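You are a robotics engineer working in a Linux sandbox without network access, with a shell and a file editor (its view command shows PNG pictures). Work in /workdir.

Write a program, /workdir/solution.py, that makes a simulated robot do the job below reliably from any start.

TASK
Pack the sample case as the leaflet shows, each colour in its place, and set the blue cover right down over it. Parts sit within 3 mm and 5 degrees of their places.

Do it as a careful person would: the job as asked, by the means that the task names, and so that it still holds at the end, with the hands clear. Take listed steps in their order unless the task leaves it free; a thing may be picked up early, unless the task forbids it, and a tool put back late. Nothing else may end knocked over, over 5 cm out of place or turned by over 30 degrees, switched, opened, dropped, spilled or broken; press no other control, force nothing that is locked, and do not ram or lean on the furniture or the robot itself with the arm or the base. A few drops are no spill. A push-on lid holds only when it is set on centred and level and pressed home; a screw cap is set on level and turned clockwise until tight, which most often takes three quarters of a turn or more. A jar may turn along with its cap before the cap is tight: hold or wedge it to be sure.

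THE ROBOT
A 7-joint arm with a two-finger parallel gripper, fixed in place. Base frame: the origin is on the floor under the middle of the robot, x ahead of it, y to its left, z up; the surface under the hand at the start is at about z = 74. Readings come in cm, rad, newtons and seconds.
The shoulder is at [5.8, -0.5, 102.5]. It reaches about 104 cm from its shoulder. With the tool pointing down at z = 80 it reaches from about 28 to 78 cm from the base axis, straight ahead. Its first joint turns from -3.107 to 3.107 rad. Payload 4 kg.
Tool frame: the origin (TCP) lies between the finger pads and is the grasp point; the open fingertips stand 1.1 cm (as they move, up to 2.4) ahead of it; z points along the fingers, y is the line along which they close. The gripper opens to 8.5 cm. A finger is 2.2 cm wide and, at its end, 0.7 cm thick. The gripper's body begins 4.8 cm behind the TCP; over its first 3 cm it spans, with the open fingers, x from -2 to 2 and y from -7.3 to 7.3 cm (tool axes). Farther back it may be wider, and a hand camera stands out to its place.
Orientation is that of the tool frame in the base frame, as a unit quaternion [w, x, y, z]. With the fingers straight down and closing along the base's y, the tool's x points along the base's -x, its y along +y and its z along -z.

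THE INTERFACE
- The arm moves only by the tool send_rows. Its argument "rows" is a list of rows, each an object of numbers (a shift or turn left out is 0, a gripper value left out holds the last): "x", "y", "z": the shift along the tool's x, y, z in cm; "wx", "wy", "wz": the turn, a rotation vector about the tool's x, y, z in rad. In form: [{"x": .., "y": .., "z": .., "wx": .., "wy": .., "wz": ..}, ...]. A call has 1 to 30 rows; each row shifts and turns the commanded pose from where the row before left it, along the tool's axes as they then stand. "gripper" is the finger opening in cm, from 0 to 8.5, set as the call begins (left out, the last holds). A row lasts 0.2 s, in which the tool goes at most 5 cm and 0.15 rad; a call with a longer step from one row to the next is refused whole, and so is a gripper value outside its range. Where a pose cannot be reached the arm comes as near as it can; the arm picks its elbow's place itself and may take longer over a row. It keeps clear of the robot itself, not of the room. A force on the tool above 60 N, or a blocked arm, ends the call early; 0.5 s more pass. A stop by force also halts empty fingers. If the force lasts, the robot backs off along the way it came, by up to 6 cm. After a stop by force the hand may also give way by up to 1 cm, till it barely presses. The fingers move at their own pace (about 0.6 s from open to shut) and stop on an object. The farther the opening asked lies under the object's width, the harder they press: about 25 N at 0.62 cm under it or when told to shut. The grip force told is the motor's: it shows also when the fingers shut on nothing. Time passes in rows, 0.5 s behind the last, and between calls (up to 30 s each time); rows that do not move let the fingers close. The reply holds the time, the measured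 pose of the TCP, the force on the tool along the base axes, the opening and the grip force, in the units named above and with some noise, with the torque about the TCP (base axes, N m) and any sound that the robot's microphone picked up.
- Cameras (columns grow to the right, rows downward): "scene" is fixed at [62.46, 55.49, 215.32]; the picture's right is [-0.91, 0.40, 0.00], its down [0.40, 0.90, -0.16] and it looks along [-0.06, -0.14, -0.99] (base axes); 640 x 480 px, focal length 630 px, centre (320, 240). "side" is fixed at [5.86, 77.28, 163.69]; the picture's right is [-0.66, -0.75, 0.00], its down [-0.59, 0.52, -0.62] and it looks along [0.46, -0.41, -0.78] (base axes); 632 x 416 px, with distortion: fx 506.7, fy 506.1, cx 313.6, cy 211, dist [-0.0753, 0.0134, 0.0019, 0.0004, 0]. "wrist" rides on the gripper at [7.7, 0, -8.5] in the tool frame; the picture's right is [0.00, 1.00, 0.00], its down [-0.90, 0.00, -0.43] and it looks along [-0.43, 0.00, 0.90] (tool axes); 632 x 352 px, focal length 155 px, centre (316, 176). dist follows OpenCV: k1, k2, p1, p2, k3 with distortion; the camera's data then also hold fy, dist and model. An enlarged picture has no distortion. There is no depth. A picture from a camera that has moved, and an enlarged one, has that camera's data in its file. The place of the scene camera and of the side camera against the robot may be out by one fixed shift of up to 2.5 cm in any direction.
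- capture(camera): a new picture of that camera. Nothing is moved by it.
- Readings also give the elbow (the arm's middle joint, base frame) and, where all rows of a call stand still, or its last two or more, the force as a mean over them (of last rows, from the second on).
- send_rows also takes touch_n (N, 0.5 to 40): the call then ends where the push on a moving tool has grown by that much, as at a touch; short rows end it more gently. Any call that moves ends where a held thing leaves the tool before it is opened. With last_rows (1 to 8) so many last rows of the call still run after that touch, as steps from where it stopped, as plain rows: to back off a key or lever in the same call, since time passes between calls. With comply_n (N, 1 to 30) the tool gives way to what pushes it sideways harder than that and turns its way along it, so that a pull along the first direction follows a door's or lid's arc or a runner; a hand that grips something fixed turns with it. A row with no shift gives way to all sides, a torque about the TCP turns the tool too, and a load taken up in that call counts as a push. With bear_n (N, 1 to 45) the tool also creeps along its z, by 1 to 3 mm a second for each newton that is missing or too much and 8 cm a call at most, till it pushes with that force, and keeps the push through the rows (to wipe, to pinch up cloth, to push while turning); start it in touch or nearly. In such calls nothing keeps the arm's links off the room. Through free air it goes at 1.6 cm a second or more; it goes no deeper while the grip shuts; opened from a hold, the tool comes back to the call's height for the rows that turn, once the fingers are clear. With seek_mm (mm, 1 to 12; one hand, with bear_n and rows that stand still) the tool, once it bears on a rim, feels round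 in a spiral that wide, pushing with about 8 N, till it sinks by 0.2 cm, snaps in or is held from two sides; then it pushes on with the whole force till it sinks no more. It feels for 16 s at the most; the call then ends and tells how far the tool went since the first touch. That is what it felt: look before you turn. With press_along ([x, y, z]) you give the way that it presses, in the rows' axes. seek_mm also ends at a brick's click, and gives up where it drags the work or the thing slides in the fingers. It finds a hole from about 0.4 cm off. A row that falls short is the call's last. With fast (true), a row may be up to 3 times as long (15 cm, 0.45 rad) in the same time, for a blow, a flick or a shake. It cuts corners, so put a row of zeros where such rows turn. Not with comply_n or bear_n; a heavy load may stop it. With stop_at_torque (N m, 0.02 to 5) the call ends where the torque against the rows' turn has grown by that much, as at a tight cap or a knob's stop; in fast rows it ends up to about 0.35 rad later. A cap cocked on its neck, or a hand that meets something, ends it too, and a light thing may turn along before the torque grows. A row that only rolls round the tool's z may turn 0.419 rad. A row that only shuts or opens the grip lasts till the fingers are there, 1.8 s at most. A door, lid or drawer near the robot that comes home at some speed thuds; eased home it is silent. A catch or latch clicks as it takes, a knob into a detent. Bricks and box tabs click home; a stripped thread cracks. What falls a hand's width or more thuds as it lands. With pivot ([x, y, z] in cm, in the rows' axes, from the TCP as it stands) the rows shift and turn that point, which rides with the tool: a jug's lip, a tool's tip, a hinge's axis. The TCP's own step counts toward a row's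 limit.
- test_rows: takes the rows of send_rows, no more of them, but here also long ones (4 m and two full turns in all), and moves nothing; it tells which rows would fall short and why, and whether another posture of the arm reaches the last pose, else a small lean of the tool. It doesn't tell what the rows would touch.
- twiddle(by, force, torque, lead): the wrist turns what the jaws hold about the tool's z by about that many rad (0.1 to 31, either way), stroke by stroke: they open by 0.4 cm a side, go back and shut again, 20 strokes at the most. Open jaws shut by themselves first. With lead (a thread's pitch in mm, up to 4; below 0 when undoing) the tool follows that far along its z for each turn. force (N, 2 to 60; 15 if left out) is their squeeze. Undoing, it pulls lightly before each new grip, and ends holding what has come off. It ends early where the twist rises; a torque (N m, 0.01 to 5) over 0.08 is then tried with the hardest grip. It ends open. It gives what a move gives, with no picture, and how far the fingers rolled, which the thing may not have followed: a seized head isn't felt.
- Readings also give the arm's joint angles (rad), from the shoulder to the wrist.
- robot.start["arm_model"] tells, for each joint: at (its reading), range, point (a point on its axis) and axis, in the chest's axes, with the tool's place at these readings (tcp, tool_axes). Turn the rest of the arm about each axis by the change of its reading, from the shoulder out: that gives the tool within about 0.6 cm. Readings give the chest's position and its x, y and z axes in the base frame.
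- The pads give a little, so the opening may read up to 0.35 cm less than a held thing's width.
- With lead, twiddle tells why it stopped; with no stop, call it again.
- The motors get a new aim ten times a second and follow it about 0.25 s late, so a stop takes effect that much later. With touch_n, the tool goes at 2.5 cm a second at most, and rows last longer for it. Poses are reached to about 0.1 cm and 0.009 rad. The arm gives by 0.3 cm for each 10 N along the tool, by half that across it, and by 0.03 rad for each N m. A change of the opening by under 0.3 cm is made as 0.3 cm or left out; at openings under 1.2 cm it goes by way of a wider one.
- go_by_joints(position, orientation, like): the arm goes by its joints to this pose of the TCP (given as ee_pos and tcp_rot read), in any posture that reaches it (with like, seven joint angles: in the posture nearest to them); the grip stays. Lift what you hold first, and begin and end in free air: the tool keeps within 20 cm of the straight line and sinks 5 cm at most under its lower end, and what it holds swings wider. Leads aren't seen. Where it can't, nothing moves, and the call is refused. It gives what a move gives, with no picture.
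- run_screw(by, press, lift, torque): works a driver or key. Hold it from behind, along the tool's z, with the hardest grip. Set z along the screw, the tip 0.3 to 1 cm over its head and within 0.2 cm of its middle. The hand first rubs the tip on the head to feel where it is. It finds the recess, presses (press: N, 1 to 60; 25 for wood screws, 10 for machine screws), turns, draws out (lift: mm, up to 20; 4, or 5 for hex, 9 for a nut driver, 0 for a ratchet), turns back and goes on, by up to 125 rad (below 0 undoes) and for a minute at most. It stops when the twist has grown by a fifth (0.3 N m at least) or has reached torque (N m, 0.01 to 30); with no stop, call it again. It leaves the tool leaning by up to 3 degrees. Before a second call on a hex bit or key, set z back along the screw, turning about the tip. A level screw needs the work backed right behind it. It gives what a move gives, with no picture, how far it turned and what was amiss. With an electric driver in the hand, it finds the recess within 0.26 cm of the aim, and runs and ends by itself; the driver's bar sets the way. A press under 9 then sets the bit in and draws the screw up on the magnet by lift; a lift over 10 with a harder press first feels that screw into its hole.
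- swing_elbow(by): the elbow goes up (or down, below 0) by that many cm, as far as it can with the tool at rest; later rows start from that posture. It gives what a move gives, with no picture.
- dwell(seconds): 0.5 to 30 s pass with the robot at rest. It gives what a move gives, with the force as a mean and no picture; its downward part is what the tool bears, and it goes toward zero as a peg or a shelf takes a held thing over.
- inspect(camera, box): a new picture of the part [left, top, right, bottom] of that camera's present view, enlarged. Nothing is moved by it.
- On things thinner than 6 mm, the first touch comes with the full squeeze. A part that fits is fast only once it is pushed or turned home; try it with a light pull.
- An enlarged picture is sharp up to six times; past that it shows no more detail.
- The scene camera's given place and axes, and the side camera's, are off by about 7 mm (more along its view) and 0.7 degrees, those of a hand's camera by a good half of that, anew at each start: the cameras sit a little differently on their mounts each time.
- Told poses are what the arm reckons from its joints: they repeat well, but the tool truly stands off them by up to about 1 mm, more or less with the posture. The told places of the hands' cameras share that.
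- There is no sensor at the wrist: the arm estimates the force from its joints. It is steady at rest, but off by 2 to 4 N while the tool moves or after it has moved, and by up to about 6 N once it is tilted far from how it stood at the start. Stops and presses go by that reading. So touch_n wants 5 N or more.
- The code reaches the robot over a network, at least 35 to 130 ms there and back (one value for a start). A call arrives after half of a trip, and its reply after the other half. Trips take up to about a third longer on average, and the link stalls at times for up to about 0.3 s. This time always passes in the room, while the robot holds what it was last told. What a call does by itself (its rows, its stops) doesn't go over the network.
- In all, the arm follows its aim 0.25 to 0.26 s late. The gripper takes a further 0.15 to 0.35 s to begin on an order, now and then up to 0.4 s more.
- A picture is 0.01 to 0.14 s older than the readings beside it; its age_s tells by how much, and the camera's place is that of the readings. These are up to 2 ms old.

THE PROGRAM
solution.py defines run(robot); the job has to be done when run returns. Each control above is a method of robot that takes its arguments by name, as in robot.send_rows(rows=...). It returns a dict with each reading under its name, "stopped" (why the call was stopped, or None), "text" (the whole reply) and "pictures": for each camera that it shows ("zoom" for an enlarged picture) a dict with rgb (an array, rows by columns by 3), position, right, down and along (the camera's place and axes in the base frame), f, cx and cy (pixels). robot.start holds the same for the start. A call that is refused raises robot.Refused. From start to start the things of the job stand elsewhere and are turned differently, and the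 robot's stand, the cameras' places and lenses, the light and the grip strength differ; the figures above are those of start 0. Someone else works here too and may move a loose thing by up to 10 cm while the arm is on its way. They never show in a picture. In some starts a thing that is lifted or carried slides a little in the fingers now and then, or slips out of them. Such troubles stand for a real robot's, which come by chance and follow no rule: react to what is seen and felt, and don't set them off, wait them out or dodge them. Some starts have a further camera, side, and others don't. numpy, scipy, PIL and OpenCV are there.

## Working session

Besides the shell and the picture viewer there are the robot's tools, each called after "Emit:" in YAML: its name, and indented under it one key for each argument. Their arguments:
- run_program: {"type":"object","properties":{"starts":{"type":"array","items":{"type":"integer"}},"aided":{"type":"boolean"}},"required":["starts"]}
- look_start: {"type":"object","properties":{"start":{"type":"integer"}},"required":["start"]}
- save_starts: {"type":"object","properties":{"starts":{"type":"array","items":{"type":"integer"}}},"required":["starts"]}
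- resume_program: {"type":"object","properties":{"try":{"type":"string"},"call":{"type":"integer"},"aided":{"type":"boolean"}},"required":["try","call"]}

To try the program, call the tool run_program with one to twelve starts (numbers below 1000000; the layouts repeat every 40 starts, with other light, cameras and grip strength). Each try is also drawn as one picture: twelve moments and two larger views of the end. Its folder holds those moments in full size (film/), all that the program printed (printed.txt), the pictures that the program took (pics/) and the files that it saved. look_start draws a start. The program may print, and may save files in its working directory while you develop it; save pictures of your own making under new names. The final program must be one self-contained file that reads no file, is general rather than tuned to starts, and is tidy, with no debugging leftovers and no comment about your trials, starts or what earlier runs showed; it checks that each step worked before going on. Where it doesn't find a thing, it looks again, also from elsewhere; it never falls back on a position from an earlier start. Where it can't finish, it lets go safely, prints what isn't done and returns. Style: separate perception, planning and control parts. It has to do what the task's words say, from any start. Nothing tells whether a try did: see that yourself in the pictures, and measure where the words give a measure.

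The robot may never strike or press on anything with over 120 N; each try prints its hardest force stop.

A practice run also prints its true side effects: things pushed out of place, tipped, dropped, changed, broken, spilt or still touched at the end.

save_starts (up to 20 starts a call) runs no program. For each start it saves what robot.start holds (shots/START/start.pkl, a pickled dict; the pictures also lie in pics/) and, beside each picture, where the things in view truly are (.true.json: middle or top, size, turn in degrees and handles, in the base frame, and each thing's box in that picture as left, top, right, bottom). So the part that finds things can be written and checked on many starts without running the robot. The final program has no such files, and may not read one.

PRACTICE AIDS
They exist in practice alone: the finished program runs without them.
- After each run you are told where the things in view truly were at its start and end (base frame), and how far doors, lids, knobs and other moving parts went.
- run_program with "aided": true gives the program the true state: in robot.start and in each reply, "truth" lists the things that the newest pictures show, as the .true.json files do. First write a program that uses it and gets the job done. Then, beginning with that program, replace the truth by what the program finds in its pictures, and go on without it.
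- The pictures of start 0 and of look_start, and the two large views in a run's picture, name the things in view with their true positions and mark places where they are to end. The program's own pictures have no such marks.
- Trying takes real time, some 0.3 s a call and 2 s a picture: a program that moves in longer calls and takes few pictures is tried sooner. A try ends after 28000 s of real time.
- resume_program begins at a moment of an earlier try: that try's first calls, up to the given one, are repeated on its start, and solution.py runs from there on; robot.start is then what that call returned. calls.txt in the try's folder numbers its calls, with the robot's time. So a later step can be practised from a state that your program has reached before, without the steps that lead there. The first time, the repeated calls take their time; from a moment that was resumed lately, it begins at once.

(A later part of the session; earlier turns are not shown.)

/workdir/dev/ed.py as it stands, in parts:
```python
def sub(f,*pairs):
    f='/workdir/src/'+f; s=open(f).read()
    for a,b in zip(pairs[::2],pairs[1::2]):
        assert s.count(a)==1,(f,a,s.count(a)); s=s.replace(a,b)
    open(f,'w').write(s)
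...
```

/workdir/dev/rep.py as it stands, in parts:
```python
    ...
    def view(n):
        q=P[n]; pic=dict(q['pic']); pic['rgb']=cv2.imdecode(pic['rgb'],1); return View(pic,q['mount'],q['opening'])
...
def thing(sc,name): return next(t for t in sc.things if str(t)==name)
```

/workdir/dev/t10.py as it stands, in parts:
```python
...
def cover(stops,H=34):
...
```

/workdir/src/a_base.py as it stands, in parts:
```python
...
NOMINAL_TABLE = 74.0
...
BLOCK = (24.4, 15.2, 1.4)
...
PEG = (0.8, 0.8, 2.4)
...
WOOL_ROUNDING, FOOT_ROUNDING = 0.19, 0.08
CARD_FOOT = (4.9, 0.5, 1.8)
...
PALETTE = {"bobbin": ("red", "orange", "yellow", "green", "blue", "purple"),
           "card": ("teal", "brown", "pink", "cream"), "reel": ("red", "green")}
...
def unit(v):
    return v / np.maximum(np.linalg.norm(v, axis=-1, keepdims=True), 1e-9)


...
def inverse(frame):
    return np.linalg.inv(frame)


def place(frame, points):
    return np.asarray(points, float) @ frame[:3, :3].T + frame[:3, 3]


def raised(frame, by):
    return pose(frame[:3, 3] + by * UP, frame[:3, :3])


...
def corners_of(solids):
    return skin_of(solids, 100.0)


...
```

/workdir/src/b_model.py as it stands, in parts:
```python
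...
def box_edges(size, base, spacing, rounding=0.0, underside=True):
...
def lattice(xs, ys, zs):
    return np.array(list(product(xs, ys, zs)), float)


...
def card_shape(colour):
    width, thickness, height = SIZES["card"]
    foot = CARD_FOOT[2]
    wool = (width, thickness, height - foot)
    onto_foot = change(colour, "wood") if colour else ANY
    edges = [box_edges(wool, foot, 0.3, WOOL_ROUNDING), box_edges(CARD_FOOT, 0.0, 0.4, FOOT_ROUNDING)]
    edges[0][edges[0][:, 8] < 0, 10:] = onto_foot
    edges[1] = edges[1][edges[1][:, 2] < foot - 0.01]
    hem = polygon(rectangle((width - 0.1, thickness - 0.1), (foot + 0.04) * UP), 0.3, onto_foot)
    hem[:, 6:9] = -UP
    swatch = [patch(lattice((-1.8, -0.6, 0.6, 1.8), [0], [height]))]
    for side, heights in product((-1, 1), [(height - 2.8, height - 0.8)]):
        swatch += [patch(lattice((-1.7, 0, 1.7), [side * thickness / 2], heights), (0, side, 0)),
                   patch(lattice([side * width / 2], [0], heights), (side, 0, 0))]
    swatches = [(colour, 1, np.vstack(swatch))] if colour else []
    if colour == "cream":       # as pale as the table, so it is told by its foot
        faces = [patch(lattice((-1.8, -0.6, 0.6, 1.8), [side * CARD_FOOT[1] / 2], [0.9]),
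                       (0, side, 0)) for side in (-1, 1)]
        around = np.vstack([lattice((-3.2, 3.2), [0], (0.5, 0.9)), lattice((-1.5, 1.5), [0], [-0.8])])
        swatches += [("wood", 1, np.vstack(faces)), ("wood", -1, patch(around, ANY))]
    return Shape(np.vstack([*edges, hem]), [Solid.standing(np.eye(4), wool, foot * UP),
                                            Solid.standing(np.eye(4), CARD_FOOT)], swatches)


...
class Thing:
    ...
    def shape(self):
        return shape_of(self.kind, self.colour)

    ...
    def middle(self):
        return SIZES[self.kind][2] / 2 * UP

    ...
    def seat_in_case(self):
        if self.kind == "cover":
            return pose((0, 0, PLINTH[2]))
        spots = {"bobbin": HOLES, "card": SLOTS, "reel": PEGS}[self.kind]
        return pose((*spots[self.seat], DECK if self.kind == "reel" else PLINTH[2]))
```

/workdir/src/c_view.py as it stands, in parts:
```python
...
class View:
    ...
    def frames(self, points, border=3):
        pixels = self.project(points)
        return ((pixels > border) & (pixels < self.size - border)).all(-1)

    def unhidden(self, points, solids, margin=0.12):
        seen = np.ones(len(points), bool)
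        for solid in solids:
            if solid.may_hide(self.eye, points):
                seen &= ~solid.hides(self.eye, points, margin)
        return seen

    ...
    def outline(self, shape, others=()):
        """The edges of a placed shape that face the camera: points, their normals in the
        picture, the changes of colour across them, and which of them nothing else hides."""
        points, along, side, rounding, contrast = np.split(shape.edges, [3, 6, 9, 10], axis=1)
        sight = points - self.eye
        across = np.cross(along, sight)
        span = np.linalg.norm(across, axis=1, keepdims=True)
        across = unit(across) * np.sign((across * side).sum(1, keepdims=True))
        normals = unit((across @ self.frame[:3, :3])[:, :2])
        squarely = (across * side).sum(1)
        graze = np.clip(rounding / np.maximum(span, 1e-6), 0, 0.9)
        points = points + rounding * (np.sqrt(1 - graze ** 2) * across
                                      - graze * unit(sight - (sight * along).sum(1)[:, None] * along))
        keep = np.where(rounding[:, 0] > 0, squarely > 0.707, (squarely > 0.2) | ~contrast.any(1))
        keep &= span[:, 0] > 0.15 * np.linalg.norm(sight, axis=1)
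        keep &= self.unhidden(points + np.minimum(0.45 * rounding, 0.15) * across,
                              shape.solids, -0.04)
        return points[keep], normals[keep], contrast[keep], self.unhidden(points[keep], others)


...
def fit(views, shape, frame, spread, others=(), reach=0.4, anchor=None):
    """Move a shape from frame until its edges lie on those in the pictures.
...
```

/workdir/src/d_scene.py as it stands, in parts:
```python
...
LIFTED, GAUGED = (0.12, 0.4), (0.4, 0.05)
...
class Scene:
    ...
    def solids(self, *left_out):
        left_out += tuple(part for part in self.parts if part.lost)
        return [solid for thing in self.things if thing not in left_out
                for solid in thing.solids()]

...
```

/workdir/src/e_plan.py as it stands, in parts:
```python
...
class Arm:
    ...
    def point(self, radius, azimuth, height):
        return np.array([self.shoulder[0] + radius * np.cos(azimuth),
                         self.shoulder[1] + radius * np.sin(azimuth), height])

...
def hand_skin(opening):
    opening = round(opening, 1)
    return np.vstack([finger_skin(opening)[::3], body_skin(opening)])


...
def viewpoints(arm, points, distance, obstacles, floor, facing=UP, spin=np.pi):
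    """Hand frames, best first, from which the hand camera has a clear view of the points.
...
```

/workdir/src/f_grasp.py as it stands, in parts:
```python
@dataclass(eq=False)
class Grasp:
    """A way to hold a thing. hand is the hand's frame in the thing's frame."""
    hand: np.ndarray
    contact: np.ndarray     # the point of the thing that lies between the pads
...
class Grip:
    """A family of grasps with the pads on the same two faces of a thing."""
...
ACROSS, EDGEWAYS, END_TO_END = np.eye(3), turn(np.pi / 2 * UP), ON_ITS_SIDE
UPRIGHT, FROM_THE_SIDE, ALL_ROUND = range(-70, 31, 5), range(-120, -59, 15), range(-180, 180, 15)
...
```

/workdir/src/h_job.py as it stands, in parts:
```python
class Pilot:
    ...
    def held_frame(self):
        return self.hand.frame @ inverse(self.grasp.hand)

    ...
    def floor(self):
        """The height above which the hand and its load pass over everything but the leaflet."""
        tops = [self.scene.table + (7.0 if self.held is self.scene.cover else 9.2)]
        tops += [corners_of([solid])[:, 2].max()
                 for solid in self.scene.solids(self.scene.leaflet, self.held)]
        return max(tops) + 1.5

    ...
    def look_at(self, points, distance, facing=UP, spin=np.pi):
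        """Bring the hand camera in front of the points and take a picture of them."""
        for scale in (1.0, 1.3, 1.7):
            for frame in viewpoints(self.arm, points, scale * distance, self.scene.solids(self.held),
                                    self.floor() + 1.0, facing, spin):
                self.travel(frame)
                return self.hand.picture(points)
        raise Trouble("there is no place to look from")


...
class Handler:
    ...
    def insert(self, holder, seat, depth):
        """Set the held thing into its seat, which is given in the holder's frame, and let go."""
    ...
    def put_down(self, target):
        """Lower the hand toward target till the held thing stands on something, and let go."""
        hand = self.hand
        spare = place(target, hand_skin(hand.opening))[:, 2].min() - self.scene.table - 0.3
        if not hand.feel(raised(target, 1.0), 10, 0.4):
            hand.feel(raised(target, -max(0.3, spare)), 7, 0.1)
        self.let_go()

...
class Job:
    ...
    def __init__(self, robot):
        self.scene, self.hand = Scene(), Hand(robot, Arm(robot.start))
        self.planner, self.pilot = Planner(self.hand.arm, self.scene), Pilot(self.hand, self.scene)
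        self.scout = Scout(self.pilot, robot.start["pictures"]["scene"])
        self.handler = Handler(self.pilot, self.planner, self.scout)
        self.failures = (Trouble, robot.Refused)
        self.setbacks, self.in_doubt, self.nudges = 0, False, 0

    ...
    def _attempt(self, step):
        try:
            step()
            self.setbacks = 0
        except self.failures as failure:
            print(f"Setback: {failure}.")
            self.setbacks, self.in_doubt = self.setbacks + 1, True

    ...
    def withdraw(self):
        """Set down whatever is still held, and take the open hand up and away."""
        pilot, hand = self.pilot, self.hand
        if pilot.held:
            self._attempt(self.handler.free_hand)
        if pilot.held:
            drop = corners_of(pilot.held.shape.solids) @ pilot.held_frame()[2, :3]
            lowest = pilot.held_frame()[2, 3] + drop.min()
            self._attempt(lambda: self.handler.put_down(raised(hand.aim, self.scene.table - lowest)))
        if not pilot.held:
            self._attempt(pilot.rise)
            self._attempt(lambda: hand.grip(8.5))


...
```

```bash
cd /workdir && awk 'length>100{print FILENAME": "FNR": "$0}' src/*.py; grep -n "^# [A-Z]" solution.py; tail -c 200 src/e_plan.py | cat -A | tail -5; tail -c 100 src/g_control.py | cat -A | tail -5
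```

```text
src/b_model.py: 139:     edges = [box_edges(wool, foot, 0.3, WOOL_ROUNDING), box_edges(CARD_FOOT, 0.0, 0.4, FOOT_ROUNDING)]
src/b_model.py: 152:         around = np.vstack([lattice((-3.2, 3.2), [0], (0.5, 0.9)), lattice((-1.5, 1.5), [0], [-0.8])])
src/c_view.py: 93:                                       - graze * unit(sight - (sight * along).sum(1)[:, None] * along))
src/d_scene.py: 102:         parts = sorted(self.parts, key=lambda part: (list(PALETTE).index(part.kind), part.seat or 0))
src/d_scene.py: 106:         return place(self.cover.frame, self.cover.middle)[2] > self.table + self.cover.middle[2] + 0.4
src/d_scene.py: 208:             if (score > 0.1 and view.frames(point) and view.unhidden(point[None], lookalikes, -0.3)[0]
src/d_scene.py: 334:         result = fit([view], shape, thing.frame, (0.15, 0.15, 0.01, 0.0003, 0.0003, 0.004), others, 0.3)
src/d_scene.py: 430:         return np.r_[np.ravel(errors), values[:6] / ([0.6] * 3 + [0.01] * 3), (values[8] - NOMINAL_TABLE) / 0.15]
src/f_grasp.py: 30:                Grip(ACROSS, 2.5, 3.4, 3.4, ((2.6, 0.9), (2.6, 0.4), (4.1, 0.6)), 4.0, FROM_THE_SIDE),
src/f_grasp.py: 95:         """Of the thing's frames, the one where the hand takes the grasp most easily: cost, frame."""
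src/f_grasp.py: 180:         skin = np.vstack([corners_of(thing.shape.solids), place(grasp.hand, hand_skin(grasp.width))])
src/h_job.py: 101:             for frame in viewpoints(self.arm, points, scale * distance, self.scene.solids(self.held),
src/h_job.py: 115:     # Radius, azimuth from the middle of the work area and tilt (degrees) of the places to look from.
src/h_job.py: 295:         """Pick a thing up. frame is the one of its equivalent frames that the grasp is meant for."""
src/h_job.py: 334:         """Bring the held thing over its seat, with the holder freshly seen. Tells the way to sit."""
src/h_job.py: 374:             pilot.grasp, self.leeway = replace(pilot.grasp, hand=inverse(frame) @ hand.frame), GAUGED
src/h_job.py: 467:         handler.insert(scene.case, thing.seat_in_case(), PEG[2] if thing.kind == "reel" else BLOCK[2])
src/h_job.py: 528:             self._attempt(lambda: self.handler.put_down(raised(hand.aim, self.scene.table - lowest)))
17:# The things of the job
37:# A flange's height, rounding and shade, and the radius of the winding between the two.
50:# Outlines of the leaflet's drawings, anticlockwise, from the sheet's middle.
58:# Where the leaflet draws the part for each place, and the half size of the patch to be read.
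67:# Hue in degrees, saturation and value; then how far each may be off (the value as a logarithm).
84:# Geometry
268:# Perception: how the things look
270:# An edge is a row of numbers: a point, the edge's direction, the side that counts as outside,
525:# Perception: searching and fitting shapes in pictures
791:# Perception: what is where
795:# How a thing may rest on a level face: its frame, and the turn after which it looks the same.
804:# How far a held thing is likely to be off, sideways and downward: as a rule, and after a touch.
806:# The spreads of the fits of a held thing that is straight, or has swung round between the pads.
809:# For the check of a packed thing: the spread of its fit, and how far from its place it may be.
815:# Ways of being stuck over a seat: the rise of the thing's middle, and its turns about x and y.
1227:# Planning
1666:# Control
1913:# The job
        if (arm.ease(frame) > 0.05 and shell[:, 2].min() > floor$
                and clearance(shell, obstacles) > 3.0):$
            yield frame$
$
$
ent) / 2, 0, size - extent)$
        return [int(round(v)) for v in (*corner, *(corner + extent))]$
$
$
```

```bash
cd /workdir/dev && cat > p24.py <<'E'
from ed import *
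BAR='# '+'='*77+'\n'
sub('b_model.py',
'''    edges = [box_edges(wool, foot, 0.3, WOOL_ROUNDING), box_edges(CARD_FOOT, 0.0, 0.4, FOOT_ROUNDING)]
''','''    edges = [box_edges(wool, foot, 0.3, WOOL_ROUNDING),
             box_edges(CARD_FOOT, 0.0, 0.4, FOOT_ROUNDING)]
''',
'''        around = np.vstack([lattice((-3.2, 3.2), [0], (0.5, 0.9)), lattice((-1.5, 1.5), [0], [-0.8])])
''','''        around = np.vstack([lattice((-3.2, 3.2), [0], (0.5, 0.9)),
                            lattice((-1.5, 1.5), [0], [-0.8])])
''',
'''    for side, heights in product((-1, 1), [(height - 2.8, height - 0.8)]):
''','''    heights = (height - 2.8, height - 0.8)
    for side in (-1, 1):
''')
sub('c_view.py',
'''        points = points + rounding * (np.sqrt(1 - graze ** 2) * across
                                      - graze * unit(sight - (sight * along).sum(1)[:, None] * along))
''','''        away = unit(sight - (sight * along).sum(1, keepdims=True) * along)
        points = points + rounding * (np.sqrt(1 - graze ** 2) * across - graze * away)
''')
sub('d_scene.py',
'''        parts = sorted(self.parts, key=lambda part: (list(PALETTE).index(part.kind), part.seat or 0))
''','''        kinds = list(PALETTE)
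        parts = sorted(self.parts, key=lambda part: (kinds.index(part.kind), part.seat or 0))
''',
'''        return place(self.cover.frame, self.cover.middle)[2] > self.table + self.cover.middle[2] + 0.4
''','''        middle = self.cover.middle
        return place(self.cover.frame, middle)[2] > self.table + middle[2] + 0.4
''',
'''            if (score > 0.1 and view.frames(point) and view.unhidden(point[None], lookalikes, -0.3)[0]
''','''            if (score > 0.1 and view.frames(point)
                    and view.unhidden(point[None], lookalikes, -0.3)[0]
''',
'''        result = fit([view], shape, thing.frame, (0.15, 0.15, 0.01, 0.0003, 0.0003, 0.004), others, 0.3)
''','''        result = fit([view], shape, thing.frame, (0.15, 0.15, 0.01, 0.0003, 0.0003, 0.004),
                     others, 0.3)
''',
'''        return np.r_[np.ravel(errors), values[:6] / ([0.6] * 3 + [0.01] * 3), (values[8] - NOMINAL_TABLE) / 0.15]
''','''        return np.r_[np.ravel(errors), values[:6] / ([0.6] * 3 + [0.01] * 3),
                     (values[8] - NOMINAL_TABLE) / 0.15]
''')
sub('e_plan.py','# Planning\n','# Planning: reach, routes and places to look from\n')
sub('f_grasp.py',
'''@dataclass(eq=False)
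class Grasp:''',BAR+'# Planning: grasps and moves\n'+BAR+'''

@dataclass(eq=False)
class Grasp:''',
'''               Grip(ACROSS, 2.5, 3.4, 3.4, ((2.6, 0.9), (2.6, 0.4), (4.1, 0.6)), 4.0, FROM_THE_SIDE),
''','''               Grip(ACROSS, 2.5, 3.4, 3.4, ((2.6, 0.9), (2.6, 0.4), (4.1, 0.6)), 4.0,
                    FROM_THE_SIDE),
''',
'''"""Of the thing's frames, the one where the hand takes the grasp most easily: cost, frame."""''',
'''"""Of the thing's frames, the one that makes the grasp easiest: its cost and the frame."""''',
'''        skin = np.vstack([corners_of(thing.shape.solids), place(grasp.hand, hand_skin(grasp.width))])
''','''        skin = np.vstack([corners_of(thing.shape.solids),
                          place(grasp.hand, hand_skin(grasp.width))])
''')
sub('g_control.py','# Control\n','# Control: the hand and its ways\n')
sub('h_job.py',
'''        for scale in (1.0, 1.3, 1.7):
            for frame in viewpoints(self.arm, points, scale * distance, self.scene.solids(self.held),
                                    self.floor() + 1.0, facing, spin):
''','''        obstacles, floor = self.scene.solids(self.held), self.floor() + 1.0
        for far in (distance, 1.3 * distance, 1.7 * distance):
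            for frame in viewpoints(self.arm, points, far, obstacles, floor, facing, spin):
''',
'''    # Radius, azimuth from the middle of the work area and tilt (degrees) of the places to look from.
''','''    # The places to look from: radius, azimuth from the middle of the work area, and tilt (degrees).
''',
'''"""Pick a thing up. frame is the one of its equivalent frames that the grasp is meant for."""''',
'''"""Pick a thing up. Of its equivalent frames, frame is the one that the grasp is for."""''',
'''"""Bring the held thing over its seat, with the holder freshly seen. Tells the way to sit."""''',
'''"""Bring the held thing over its seat in the freshly seen holder. Tells how it will sit."""''',
'''            pilot.grasp, self.leeway = replace(pilot.grasp, hand=inverse(frame) @ hand.frame), GAUGED
''','''            pilot.grasp = replace(pilot.grasp, hand=inverse(frame) @ hand.frame)
            self.leeway = GAUGED
''',
'''        handler.insert(scene.case, thing.seat_in_case(), PEG[2] if thing.kind == "reel" else BLOCK[2])
''','''        depth = PEG[2] if thing.kind == "reel" else BLOCK[2]
        handler.insert(scene.case, thing.seat_in_case(), depth)
''',
'''            drop = corners_of(pilot.held.shape.solids) @ pilot.held_frame()[2, :3]
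            lowest = pilot.held_frame()[2, 3] + drop.min()
            self._attempt(lambda: self.handler.put_down(raised(hand.aim, self.scene.table - lowest)))
''','''            lowest = place(pilot.held_frame(), corners_of(pilot.held.shape.solids))[:, 2].min()
            on_table = raised(hand.aim, self.scene.table - lowest)
            self._attempt(lambda: self.handler.put_down(on_table))
''',
'''        self.failures = (Trouble, robot.Refused)
''','''        self.failures = (Trouble, robot.Refused, np.linalg.LinAlgError)
''',
'# The job\n','# Control: the job, step by step\n')
E
python3 p24.py; cd ..; dev/build.sh; awk 'length>100{print FILENAME": "FNR": "length}' src/*.py; cd dev; bash mockall.sh 2>&1 | tail -8; cd ..; dev/build.sh dev/trace.py
```

```text
2363 solution.py
32 1399 0 [ 3.6  6.   7.4 10.2] swing:_view_from:<module>2 14s
33 1245 0 [6.  7.4 7.8 8. ] swing:_view_from:<module>5 12s
34 1161 0 [ 4.9  7.4  7.4 10.2] swing:_view_from:<module>1 v7b-20 9s
35 1241 0 [ 6.   7.4  8.  10.2] swing:_view_from:<module>2 12s
36 1443 0 [ 7.4  7.4  8.  10.2] swing:_view_from:<module>4 12s
37 1198 0 [ 3.6  7.4  7.8 10.2]  11s
38 1335 0 [2.6 3.6 7.4 8. ] swing:_view_from:<module>1 13s
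39 1134 0 [ 3.6  7.4  8.  10.2] swing:_view_from:<module>2 9s
2441 solution.py
```

Emit:
run_program:
  starts: [510,259,761,802,843,884,925,966,767,808,849,890]
  aided: true

```text
start 510: the program ran to its end; ended at 625 s after 357 calls; force stops 0; side effects: none; picture: runs/023_start510/film.png
truly, at the start (base frame, cm): sample case middle [67.5, 22.4, 76.5], turned -50.0 degrees; blue silk bobbin middle [45.2, 39.1, 76.6], turned 20.0 degrees; yellow silk bobbin middle [44.6, 48.9, 76.6], turned -174.0 degrees; red silk bobbin middle [47.7, 17.1, 76.6], turned 23.0 degrees; green silk bobbin middle [51.2, 71.4, 76.6], turned -61.0 degrees; orange silk bobbin middle [45.9, 27.9, 76.6], turned -161.0 degrees; purple silk bobbin middle [58.6, 41.0, 76.6], turned 10.0 degrees; pink wool card middle [65.8, 3.5, 77.3], turned -90.0 degrees; teal wool card middle [56.8, 3.5, 77.3], turned -90.0 degrees; cream wool card middle [70.3, 3.5, 77.3], turned -90.0 degrees; brown wool card middle [61.3, 3.5, 77.3], turned -90.0 degrees; green braid reel middle [59.3, -12.4, 75.0], turned -142.0 degrees; red braid reel middle [84.1, 0.6, 75.0], turned 136.0 degrees; case cover middle [73.6, 56.2, 78.6], turned -72.0 degrees
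truly, at the end (base frame, cm): sample case middle [67.6, 23.0, 76.5], turned -50.0 degrees; blue silk bobbin middle [65.1, 33.3, 77.8], turned 4.0 degrees; yellow silk bobbin middle [67.5, 30.4, 77.8], turned 104.0 degrees; red silk bobbin middle [70.0, 27.5, 77.8], turned -69.0 degrees; green silk bobbin middle [72.4, 24.6, 77.8], turned -171.0 degrees; orange silk bobbin middle [74.8, 21.7, 77.8], turned -169.0 degrees; purple silk bobbin middle [77.2, 18.8, 77.8], turned -41.0 degrees; pink wool card middle [57.8, 25.2, 78.0], turned 130.0 degrees; teal wool card middle [59.6, 26.8, 78.0], turned -50.0 degrees; cream wool card middle [61.5, 28.4, 78.0], turned 130.0 degrees; brown wool card middle [63.3, 29.9, 78.0], turned -49.0 degrees; green braid reel middle [65.6, 21.1, 77.6], turned -162.0 degrees; red braid reel middle [70.5, 15.3, 77.6], turned 116.0 degrees; case cover middle [67.6, 23.2, 79.8], turned -50.0 degrees; leaflet middle [97.4, 30.7, 87.3], turned -89.0 degrees
The case is packed and covered.

start 259: the program ran to its end; ended at 579 s after 343 calls; force stops 0; side effects: none; picture: runs/023_start259/film.png
truly, at the start (base frame, cm): sample case middle [48.4, 16.1, 76.5], turned -97.0 degrees; blue silk bobbin middle [42.5, 34.1, 76.6], turned -33.0 degrees; yellow silk bobbin middle [36.5, 53.1, 76.6], turned -48.0 degrees; red silk bobbin middle [61.7, 8.1, 76.6], turned -84.0 degrees; green silk bobbin middle [52.9, 42.3, 76.6], turned 39.0 degrees; orange silk bobbin middle [34.6, 62.7, 76.6], turned -101.0 degrees; purple silk bobbin middle [63.2, 42.0, 76.6], turned -172.0 degrees; pink wool card middle [50.7, -1.5, 77.3], turned -90.0 degrees; teal wool card middle [41.7, -1.5, 77.3], turned -90.0 degrees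; cream wool card middle [55.2, -1.5, 77.3], turned -90.0 degrees; brown wool card middle [46.2, -1.5, 77.3], turned -90.0 degrees; green braid reel middle [32.6, 7.4, 75.0], turned -2.0 degrees; red braid reel middle [32.0, -12.1, 75.0], turned 43.0 degrees; case cover middle [57.8, 56.2, 78.6], turned -11.0 degrees
truly, at the end (base frame, cm): sample case middle [48.4, 16.5, 76.5], turned -97.0 degrees; blue silk bobbin middle [54.2, 25.3, 77.8], turned -54.0 degrees; yellow silk bobbin middle [53.7, 21.6, 77.8], turned -38.0 degrees; red silk bobbin middle [53.3, 17.8, 77.8], turned -46.0 degrees; green silk bobbin middle [52.7, 14.1, 77.8], turned 51.0 degrees; orange silk bobbin middle [52.3, 10.2, 77.8], turned -100.0 degrees; purple silk bobbin middle [51.9, 6.5, 77.8], turned -161.0 degrees; pink wool card middle [43.4, 25.2, 78.0], turned 83.0 degrees; teal wool card middle [45.8, 24.9, 78.0], turned -97.0 degrees; cream wool card middle [48.1, 24.5, 78.0], turned -97.0 degrees; brown wool card middle [50.5, 24.2, 78.0], turned 83.0 degrees; green braid reel middle [45.6, 16.6, 77.6], turned 82.0 degrees; red braid reel middle [44.7, 9.1, 77.6], turned 37.0 degrees; case cover middle [48.3, 16.6, 79.8], turned 83.0 degrees
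The case is packed and covered.

start 761: the program ran to its end; ended at 572 s after 351 calls; force stops 0; side effects: none; picture: runs/023_start761/film.png
truly, at the start (base frame, cm): sample case middle [54.1, 25.5, 76.5], turned 164.0 degrees; blue silk bobbin middle [72.7, 35.5, 76.6], turned -111.0 degrees; yellow silk bobbin middle [50.0, 41.0, 76.6], turned -176.0 degrees; red silk bobbin middle [38.9, 49.3, 76.6], turned 178.0 degrees; green silk bobbin middle [44.9, 57.3, 76.6], turned -121.0 degrees; orange silk bobbin middle [51.2, 50.8, 76.6], turned -168.0 degrees; purple silk bobbin middle [61.3, 42.5, 76.6], turned -35.0 degrees; pink wool card middle [60.7, 8.5, 77.3], turned -90.0 degrees; teal wool card middle [51.8, 8.5, 77.3], turned -90.0 degrees; cream wool card middle [65.2, 8.5, 77.3], turned -90.0 degrees; brown wool card middle [56.2, 8.5, 77.3], turned -90.0 degrees; green braid reel middle [63.7, -6.0, 75.0], turned 81.0 degrees; red braid reel middle [43.0, 1.3, 75.0], turned 95.0 degrees; case cover middle [76.4, 63.1, 78.6], turned -114.0 degrees
truly, at the end (base frame, cm): sample case middle [54.6, 25.4, 76.5], turned 164.0 degrees; blue silk bobbin middle [62.4, 18.3, 77.8], turned -89.0 degrees; yellow silk bobbin middle [58.8, 19.4, 77.8], turned 137.0 degrees; red silk bobbin middle [55.1, 20.4, 77.8], turned 118.0 degrees; green silk bobbin middle [51.4, 21.4, 77.8], turned -172.0 degrees; orange silk bobbin middle [47.8, 22.5, 77.8], turned 145.0 degrees; purple silk bobbin middle [44.1, 23.5, 77.8], turned -69.0 degrees; pink wool card middle [63.8, 29.0, 78.0], turned 164.0 degrees; teal wool card middle [63.2, 26.8, 78.0], turned 164.0 degrees; cream wool card middle [62.5, 24.4, 78.0], turned 164.0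 degrees; brown wool card middle [61.9, 22.1, 78.0], turned 164.0 degrees; green braid reel middle [55.1, 28.2, 77.6], turned 81.0 degrees; red braid reel middle [47.8, 30.2, 77.6], turned 123.0 degrees; case cover middle [54.6, 25.4, 79.8], turned 164.0 degrees
The case is packed and covered.

start 802: the program ran to its end; ended at 594 s after 346 calls; force stops 0; side effects: none; picture: runs/023_start802/film.png
truly, at the start (base frame, cm): sample case middle [53.4, 32.5, 76.5], turned -87.0 degrees; blue silk bobbin middle [35.9, 56.8, 76.6], turned -92.0 degrees; yellow silk bobbin middle [35.1, 75.3, 76.6], turned 142.0 degrees; red silk bobbin middle [68.1, 28.4, 76.6], turned -140.0 degrees; green silk bobbin middle [34.2, 52.2, 76.6], turned -175.0 degrees; orange silk bobbin middle [48.1, 69.6, 76.6], turned 134.0 degrees; purple silk bobbin middle [43.6, 50.2, 76.6], turned 133.0 degrees; pink wool card middle [55.8, 13.5, 77.3], turned -90.0 degrees; teal wool card middle [46.8, 13.5, 77.3], turned -90.0 degrees; cream wool card middle [60.2, 13.5, 77.3], turned -90.0 degrees; brown wool card middle [51.3, 13.5, 77.3], turned -90.0 degrees; green braid reel middle [36.5, 7.3, 75.0], turned 38.0 degrees; red braid reel middle [38.9, 30.1, 75.0], turned 161.0 degrees; case cover middle [60.7, 61.6, 78.6], turned 87.0 degrees; leaflet middle [82.7, 35.1, 87.3], turned -92.0 degrees
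truly, at the end (base frame, cm): sample case middle [53.5, 32.8, 76.5], turned -87.0 degrees; blue silk bobbin middle [57.6, 42.6, 77.8], turned -113.0 degrees; yellow silk bobbin middle [57.9, 38.7, 77.8], turned 161.0 degrees; red silk bobbin middle [58.0, 35.0, 77.8], turned -92.0 degrees; green silk bobbin middle [58.3, 31.2, 77.8], turned -157.0 degrees; orange silk bobbin middle [58.5, 27.4, 77.8], turned 171.0 degrees; purple silk bobbin middle [58.7, 23.6, 77.8], turned 154.0 degrees; teal wool card middle [49.4, 40.5, 78.0], turned -87.0 degrees; cream wool card middle [51.9, 40.7, 78.0], turned -87.0 degrees; brown wool card middle [54.3, 40.8, 78.0], turned -87.0 degrees; green braid reel middle [50.7, 32.4, 77.6], turned 130.0 degrees; red braid reel middle [51.2, 24.8, 77.6], turned 147.0 degrees; case cover middle [53.5, 32.8, 79.8], turned 93.0 degrees; leaflet middle [82.7, 35.1, 87.3], turned -92.0 degrees
The case is packed and covered.

start 843: the program ran to its end; ended at 636 s after 401 calls; force stops 0; side effects: none; picture: runs/023_start843/film.png
truly, at the start (base frame, cm): sample case middle [71.9, 24.4, 76.5], turned -96.0 degrees; blue silk bobbin middle [48.2, 40.2, 76.6], turned -85.0 degrees; yellow silk bobbin middle [57.5, 53.3, 76.6], turned 53.0 degrees; red silk bobbin middle [55.3, 43.0, 76.6], turned 0.0 degrees; green silk bobbin middle [52.7, 32.9, 76.6], turned 76.0 degrees; orange silk bobbin middle [44.2, 68.1, 76.6], turned -2.0 degrees; purple silk bobbin middle [42.2, 40.0, 76.6], turned 76.0 degrees; pink wool card middle [65.7, 3.5, 77.3], turned -90.0 degrees; teal wool card middle [56.7, 3.5, 77.3], turned -90.0 degrees; cream wool card middle [70.2, 3.5, 77.3], turned -90.0 degrees; brown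 wool card middle [61.2, 3.5, 77.3], turned -90.0 degrees; green braid reel middle [48.9, 22.4, 75.0], turned 108.0 degrees; red braid reel middle [66.1, -6.6, 75.0], turned -123.0 degrees; case cover middle [74.5, 66.5, 78.6], turned -116.0 degrees
truly, at the end (base frame, cm): sample case middle [72.0, 24.5, 76.5], turned -96.0 degrees; blue silk bobbin middle [77.6, 33.5, 77.8], turned -62.0 degrees; yellow silk bobbin middle [77.2, 29.8, 77.8], turned 53.0 degrees; red silk bobbin middle [76.9, 26.0, 77.8], turned 11.0 degrees; green silk bobbin middle [76.5, 22.2, 77.8], turned 64.0 degrees; orange silk bobbin middle [76.1, 18.4, 77.8], turned 174.0 degrees; purple silk bobbin middle [75.7, 14.6, 77.8], turned 110.0 degrees; pink wool card middle [66.8, 33.0, 78.0], turned -95.0 degrees; teal wool card middle [69.2, 32.8, 78.0], turned -95.0 degrees; cream wool card middle [71.5, 32.5, 78.0], turned -96.0 degrees; brown wool card middle [74.0, 32.3, 78.0], turned -95.0 degrees; green braid reel middle [69.2, 24.6, 77.6], turned 130.0 degrees; red braid reel middle [68.5, 17.0, 77.6], turned -98.0 degrees; case cover middle [72.1, 24.4, 79.8], turned -96.0 degrees; leaflet middle [99.2, 27.4, 87.3], turned -88.0 degrees
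Setback: what the fingers held has slipped out.
The case is packed and covered.

start 884: the program ran to its end; ended at 770 s after 431 calls; force stops 0; side effects: none; picture: runs/023_start884/film.png
truly, at the start (base frame, cm): sample case middle [53.0, 16.3, 76.5], turned -90.0 degrees; blue silk bobbin middle [64.1, 19.0, 76.6], turned -77.0 degrees; yellow silk bobbin middle [32.4, 32.7, 76.6], turned -135.0 degrees; red silk bobbin middle [38.9, 2.4, 76.6], turned 25.0 degrees; green silk bobbin middle [41.1, 28.0, 76.6], turned -144.0 degrees; orange silk bobbin middle [56.9, 35.4, 76.6], turned 88.0 degrees; purple silk bobbin middle [37.5, 19.6, 76.6], turned -39.0 degrees; pink wool card middle [55.8, -6.5, 77.3], turned -90.0 degrees; teal wool card middle [46.8, -6.5, 77.3], turned -90.0 degrees; cream wool card middle [60.2, -6.5, 77.3], turned -90.0 degrees; brown wool card middle [51.3, -6.5, 77.3], turned -90.0 degrees; green braid reel middle [37.6, -5.6, 75.0], turned -173.0 degrees; red braid reel middle [69.3, 9.6, 75.0], turned 118.0 degrees; case cover middle [65.5, 53.8, 78.6], turned -99.0 degrees
truly, at the end (base frame, cm): sample case middle [53.0, 16.3, 76.5], turned -90.0 degrees; blue silk bobbin middle [57.7, 25.8, 77.8], turned -62.0 degrees; yellow silk bobbin middle [57.8, 22.0, 77.8], turned -93.0 degrees; red silk bobbin middle [57.6, 18.1, 77.8], turned 99.0 degrees; green silk bobbin middle [57.7, 14.4, 77.8], turned -96.0 degrees; orange silk bobbin middle [57.7, 10.6, 77.8], turned 104.0 degrees; purple silk bobbin middle [57.6, 6.8, 77.8], turned 83.0 degrees; pink wool card middle [47.1, 24.3, 78.0], turned 90.0 degrees; teal wool card middle [49.5, 24.3, 78.0], turned 90.0 degrees; cream wool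 card middle [51.8, 24.3, 78.0], turned 90.0 degrees; brown wool card middle [54.2, 24.3, 78.0], turned 90.0 degrees; green braid reel middle [50.1, 16.2, 77.6], turned -51.0 degrees; red braid reel middle [50.2, 8.6, 77.6], turned 135.0 degrees; case cover middle [53.0, 16.4, 79.8], turned -90.0 degrees
Setback: what the fingers held has slipped out.
The case is packed and covered.

start 925: the program ran to its end; ended at 587 s after 352 calls; force stops 0; side effects: none; picture: runs/023_start925/film.png
truly, at the start (base frame, cm): sample case middle [66.5, 18.4, 76.5], turned -108.0 degrees; blue silk bobbin middle [44.0, 38.3, 76.6], turned 154.0 degrees; yellow silk bobbin middle [52.3, 56.5, 76.6], turned -42.0 degrees; red silk bobbin middle [45.3, 62.0, 76.6], turned 66.0 degrees; green silk bobbin middle [50.1, 30.4, 76.6], turned -91.0 degrees; orange silk bobbin middle [41.2, 48.1, 76.6], turned 80.0 degrees; purple silk bobbin middle [40.6, 28.5, 76.6], turned 130.0 degrees; pink wool card middle [60.7, -1.5, 77.3], turned -90.0 degrees; teal wool card middle [51.7, -1.5, 77.3], turned -90.0 degrees; cream wool card middle [65.2, -1.5, 77.3], turned -90.0 degrees; brown wool card middle [56.2, -1.5, 77.3], turned -90.0 degrees; green braid reel middle [43.4, 6.4, 75.0], turned 83.0 degrees; red braid reel middle [71.8, -7.6, 75.0], turned -174.0 degrees; case cover middle [68.1, 53.0, 78.6], turned -85.0 degrees
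truly, at the end (base frame, cm): sample case middle [66.5, 18.5, 76.5], turned -107.0 degrees; blue silk bobbin middle [73.8, 26.2, 77.8], turned 105.0 degrees; yellow silk bobbin middle [72.7, 22.6, 77.8], turned -34.0 degrees; red silk bobbin middle [71.5, 19.0, 77.8], turned 56.0 degrees; green silk bobbin middle [70.4, 15.3, 77.8], turned -83.0 degrees; orange silk bobbin middle [69.3, 11.7, 77.8], turned 78.0 degrees; purple silk bobbin middle [68.1, 8.1, 77.8], turned 152.0 degrees; pink wool card middle [63.2, 27.9, 78.0], turned 73.0 degrees; teal wool card middle [65.4, 27.2, 78.0], turned 73.0 degrees; cream wool card middle [67.8, 26.5, 78.0], turned 73.0 degrees; brown wool card middle [70.0, 25.8, 78.0], turned 73.0 degrees; green braid reel middle [63.8, 19.2, 77.6], turned 112.0 degrees; red braid reel middle [61.5, 12.0, 77.6], turned -148.0 degrees; case cover middle [66.6, 18.6, 79.8], turned -107.0 degrees; leaflet middle [90.6, 21.4, 87.3], turned -92.0 degrees
The case is packed and covered.

start 966: the program ran to its end; ended at 730 s after 414 calls; force stops 0; side effects: none; picture: runs/023_start966/film.png
truly, at the start (base frame, cm): sample case middle [55.6, 23.0, 76.5], turned -90.0 degrees; blue silk bobbin middle [69.5, 31.0, 76.6], turned 148.0 degrees; yellow silk bobbin middle [43.8, 52.6, 76.6], turned 139.0 degrees; red silk bobbin middle [67.8, 20.4, 76.6], turned 141.0 degrees; green silk bobbin middle [37.0, 19.5, 76.6], turned -23.0 degrees; orange silk bobbin middle [38.7, 49.7, 76.6], turned -43.0 degrees; purple silk bobbin middle [46.3, 43.3, 76.6], turned 175.0 degrees; pink wool card middle [55.7, -1.5, 77.3], turned -90.0 degrees; teal wool card middle [46.7, -1.5, 77.3], turned -90.0 degrees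; cream wool card middle [60.2, -1.5, 77.3], turned -90.0 degrees; brown wool card middle [51.2, -1.5, 77.3], turned -90.0 degrees; green braid reel middle [68.5, 7.0, 75.0], turned 168.0 degrees; red braid reel middle [73.7, -7.1, 75.0], turned 15.0 degrees; case cover middle [57.8, 60.7, 78.6], turned -78.0 degrees
truly, at the end (base frame, cm): sample case middle [55.6, 23.0, 76.5], turned -90.0 degrees; blue silk bobbin middle [60.3, 32.5, 77.8], turned 152.0 degrees; yellow silk bobbin middle [60.3, 28.7, 77.8], turned 138.0 degrees; red silk bobbin middle [60.3, 24.9, 77.8], turned -160.0 degrees; green silk bobbin middle [60.4, 21.1, 77.8], turned 18.0 degrees; orange silk bobbin middle [60.3, 17.3, 77.8], turned -25.0 degrees; purple silk bobbin middle [60.4, 13.5, 77.8], turned -159.0 degrees; pink wool card middle [49.6, 30.9, 78.0], turned 91.0 degrees; teal wool card middle [52.0, 30.9, 78.0], turned 90.0 degrees; cream wool card middle [54.4, 30.9, 78.0], turned 90.0 degrees; brown wool card middle [56.9, 30.9, 78.0], turned 90.0 degrees; green braid reel middle [52.9, 22.8, 77.6], turned -116.0 degrees; red braid reel middle [52.9, 15.2, 77.6], turned 45.0 degrees; case cover middle [55.7, 23.0, 79.8], turned -90.0 degrees
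Setback: the green bobbin has moved.
The case is packed and covered.

start 767: the program ran to its end; ended at 672 s after 383 calls; force stops 0; side effects: none; picture: runs/023_start767/film.png
truly, at the start (base frame, cm): sample case middle [52.8, 16.5, 76.5], turned -84.0 degrees; blue silk bobbin middle [68.7, 7.6, 76.6], turned 173.0 degrees; yellow silk bobbin middle [46.7, 50.7, 76.6], turned -147.0 degrees; red silk bobbin middle [37.3, 11.1, 76.6], turned -34.0 degrees; green silk bobbin middle [38.4, 36.2, 76.6], turned 111.0 degrees; orange silk bobbin middle [38.3, 50.8, 76.6], turned -154.0 degrees; purple silk bobbin middle [39.4, 56.1, 76.6], turned 112.0 degrees; pink wool card middle [55.7, -6.5, 77.3], turned -90.0 degrees; teal wool card middle [46.7, -6.5, 77.3], turned -90.0 degrees; cream wool card middle [60.2, -6.5, 77.3], turned -90.0 degrees; brown wool card middle [51.2, -6.5, 77.3], turned -90.0 degrees; green braid reel middle [36.4, 0.8, 75.0], turned 15.0 degrees; red braid reel middle [56.9, -22.0, 75.0], turned 93.0 degrees; case cover middle [64.5, 44.2, 78.6], turned 180.0 degrees; leaflet middle [82.3, 5.1, 87.3], turned -88.0 degrees
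truly, at the end (base frame, cm): sample case middle [52.8, 16.6, 76.5], turned -84.0 degrees; blue silk bobbin middle [56.6, 26.5, 77.8], turned 153.0 degrees; yellow silk bobbin middle [56.9, 22.8, 77.8], turned -83.0 degrees; red silk bobbin middle [57.3, 19.0, 77.8], turned 30.0 degrees; green silk bobbin middle [57.7, 15.3, 77.8], turned 148.0 degrees; orange silk bobbin middle [58.1, 11.4, 77.8], turned -133.0 degrees; purple silk bobbin middle [58.5, 7.6, 77.8], turned 133.0 degrees; pink wool card middle [46.0, 24.0, 78.0], turned 96.0 degrees; teal wool card middle [48.4, 24.2, 78.0], turned 96.0 degrees; cream wool card middle [50.8, 24.4, 78.0], turned 96.0 degrees; brown wool card middle [53.1, 24.7, 78.0], turned 96.0 degrees; green braid reel middle [50.0, 16.2, 77.6], turned 127.0 degrees; red braid reel middle [50.8, 8.6, 77.6], turned 150.0 degrees; case cover middle [52.9, 16.6, 79.8], turned -84.0 degrees; leaflet middle [82.3, 5.1, 87.3], turned -88.0 degrees
Setback: the cover has moved.
The case is packed and covered.

start 808: the program ran to its end; ended at 618 s after 381 calls; force stops 0; side effects: none; picture: runs/023_start808/film.png
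truly, at the start (base frame, cm): sample case middle [57.0, 26.7, 76.5], turned -95.0 degrees; blue silk bobbin middle [36.3, 30.8, 76.6], turned -123.0 degrees; yellow silk bobbin middle [38.2, 36.2, 76.6], turned -82.0 degrees; red silk bobbin middle [37.1, 56.9, 76.6], turned -146.0 degrees; green silk bobbin middle [42.8, 47.9, 76.6], turned 90.0 degrees; orange silk bobbin middle [46.0, 74.6, 76.6], turned 88.0 degrees; purple silk bobbin middle [35.8, 66.8, 76.6], turned 93.0 degrees; pink wool card middle [55.8, 3.5, 77.3], turned -90.0 degrees; teal wool card middle [46.8, 3.5, 77.3], turned -90.0 degrees; cream wool card middle [60.2, 3.5, 77.3], turned -90.0 degrees; brown wool card middle [51.3, 3.5, 77.3], turned -90.0 degrees; green braid reel middle [67.2, 2.8, 75.0], turned 3.0 degrees; red braid reel middle [41.0, -10.5, 75.0], turned -116.0 degrees; case cover middle [58.4, 55.9, 78.6], turned -84.0 degrees
truly, at the end (base frame, cm): sample case middle [57.0, 26.7, 76.5], turned -96.0 degrees; blue silk bobbin middle [62.6, 35.8, 77.8], turned -126.0 degrees; yellow silk bobbin middle [62.2, 32.0, 77.8], turned -64.0 degrees; red silk bobbin middle [61.9, 28.2, 77.8], turned -139.0 degrees; green silk bobbin middle [61.5, 24.4, 77.8], turned 102.0 degrees; orange silk bobbin middle [61.1, 20.7, 77.8], turned 98.0 degrees; purple silk bobbin middle [60.8, 16.8, 77.8], turned 88.0 degrees; teal wool card middle [54.2, 35.1, 78.0], turned -95.0 degrees; cream wool card middle [56.5, 34.8, 78.0], turned -96.0 degrees; brown wool card middle [59.0, 34.6, 78.0], turned -95.0 degrees; green braid reel middle [54.2, 26.8, 77.6], turned 59.0 degrees; red braid reel middle [53.5, 19.3, 77.6], turned -76.0 degrees; case cover middle [57.1, 26.7, 79.8],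 turned -96.0 degrees; leaflet middle [82.0, 29.3, 87.3], turned -84.0 degrees
Setback: what the fingers held has slipped out.
The case is packed and covered.

start 849: the program ran to its end; ended at 529 s after 330 calls; force stops 0; side effects: none; picture: runs/023_start849/film.png
truly, at the start (base frame, cm): sample case middle [60.2, 17.6, 76.5], turned -55.0 degrees; blue silk bobbin middle [39.2, 17.1, 76.6], turned 120.0 degrees; yellow silk bobbin middle [41.4, 51.4, 76.6], turned 22.0 degrees; red silk bobbin middle [37.7, 25.7, 76.6], turned 46.0 degrees; green silk bobbin middle [42.3, 58.0, 76.6], turned 78.0 degrees; orange silk bobbin middle [43.0, 44.7, 76.6], turned 109.0 degrees; purple silk bobbin middle [43.0, 29.4, 76.6], turned -135.0 degrees; pink wool card middle [60.7, -1.5, 77.3], turned -90.0 degrees; teal wool card middle [51.7, -1.5, 77.3], turned -90.0 degrees; cream wool card middle [65.2, -1.5, 77.3], turned -90.0 degrees; brown wool card middle [56.2, -1.5, 77.3], turned -90.0 degrees; green braid reel middle [50.0, -15.3, 75.0], turned 43.0 degrees; red braid reel middle [77.4, -13.6, 75.0], turned 50.0 degrees; case cover middle [61.4, 51.6, 78.6], turned 101.0 degrees
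truly, at the end (base frame, cm): sample case middle [60.1, 18.1, 76.5], turned -55.0 degrees; blue silk bobbin middle [58.5, 28.6, 77.8], turned 122.0 degrees; yellow silk bobbin middle [60.7, 25.5, 77.8], turned -58.0 degrees; red silk bobbin middle [62.9, 22.3, 77.8], turned -38.0 degrees; green silk bobbin middle [65.0, 19.3, 77.8], turned -16.0 degrees; orange silk bobbin middle [67.2, 16.1, 77.8], turned 13.0 degrees; purple silk bobbin middle [69.3, 12.9, 77.8], turned 140.0 degrees; pink wool card middle [50.6, 21.2, 78.0], turned -56.0 degrees; teal wool card middle [52.5, 22.7, 78.0], turned -55.0 degrees; cream wool card middle [54.5, 24.0, 78.0], turned -55.0 degrees; brown wool card middle [56.5, 25.4, 78.0], turned -55.0 degrees; green braid reel middle [57.9, 16.4, 77.6], turned 18.0 degrees; red braid reel middle [62.3, 10.1, 77.6], turned 55.0 degrees; case cover middle [60.1, 18.2, 79.8], turned 125.0 degrees; leaflet middle [93.1, 26.9, 87.3], turned -81.0 degrees
The case is packed and covered.

start 890: the program ran to its end; ended at 597 s after 357 calls; force stops 0; side effects: none; picture: runs/023_start890/film.png
truly, at the start (base frame, cm): sample case middle [47.5, 30.2, 76.5], turned 147.0 degrees; blue silk bobbin middle [46.4, 52.3, 76.6], turned -32.0 degrees; yellow silk bobbin middle [39.0, 69.5, 76.6], turned -99.0 degrees; red silk bobbin middle [37.3, 51.9, 76.6], turned 122.0 degrees; green silk bobbin middle [71.8, 33.3, 76.6], turned 54.0 degrees; orange silk bobbin middle [61.3, 50.4, 76.6], turned 102.0 degrees; purple silk bobbin middle [40.4, 57.7, 76.6], turned -165.0 degrees; pink wool card middle [55.8, 8.5, 77.3], turned -90.0 degrees; teal wool card middle [46.8, 8.5, 77.3], turned -90.0 degrees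; cream wool card middle [60.2, 8.5, 77.3], turned -90.0 degrees; brown wool card middle [51.3, 8.5, 77.3], turned -90.0 degrees; green braid reel middle [59.1, -8.0, 75.0], turned -93.0 degrees; red braid reel middle [35.0, -11.9, 75.0], turned -90.0 degrees; case cover middle [58.4, 72.2, 78.6], turned -65.0 degrees
truly, at the end (base frame, cm): sample case middle [47.6, 30.1, 76.5], turned 147.0 degrees; blue silk bobbin middle [53.1, 21.0, 77.8], turned -67.0 degrees; yellow silk bobbin middle [49.8, 23.1, 77.8], turned 156.0 degrees; red silk bobbin middle [46.7, 25.1, 77.8], turned 43.0 degrees; green silk bobbin middle [43.5, 27.1, 77.8], turned 10.0 degrees; orange silk bobbin middle [40.3, 29.2, 77.8], turned 28.0 degrees; purple silk bobbin middle [37.1, 31.3, 77.8], turned 117.0 degrees; pink wool card middle [57.6, 30.8, 78.0], turned 147.0 degrees; teal wool card middle [56.3, 28.8, 78.0], turned 147.0 degrees; cream wool card middle [55.0, 26.8, 78.0], turned 147.0 degrees; brown wool card middle [53.7, 24.8, 78.0], turned 147.0 degrees; green braid reel middle [49.0, 32.5, 77.6], turned -95.0 degrees; red braid reel middle [42.6, 36.6, 77.6], turned -62.0 degrees; case cover middle [47.6, 30.2, 79.8], turned 147.0 degrees
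The case is packed and covered.
```

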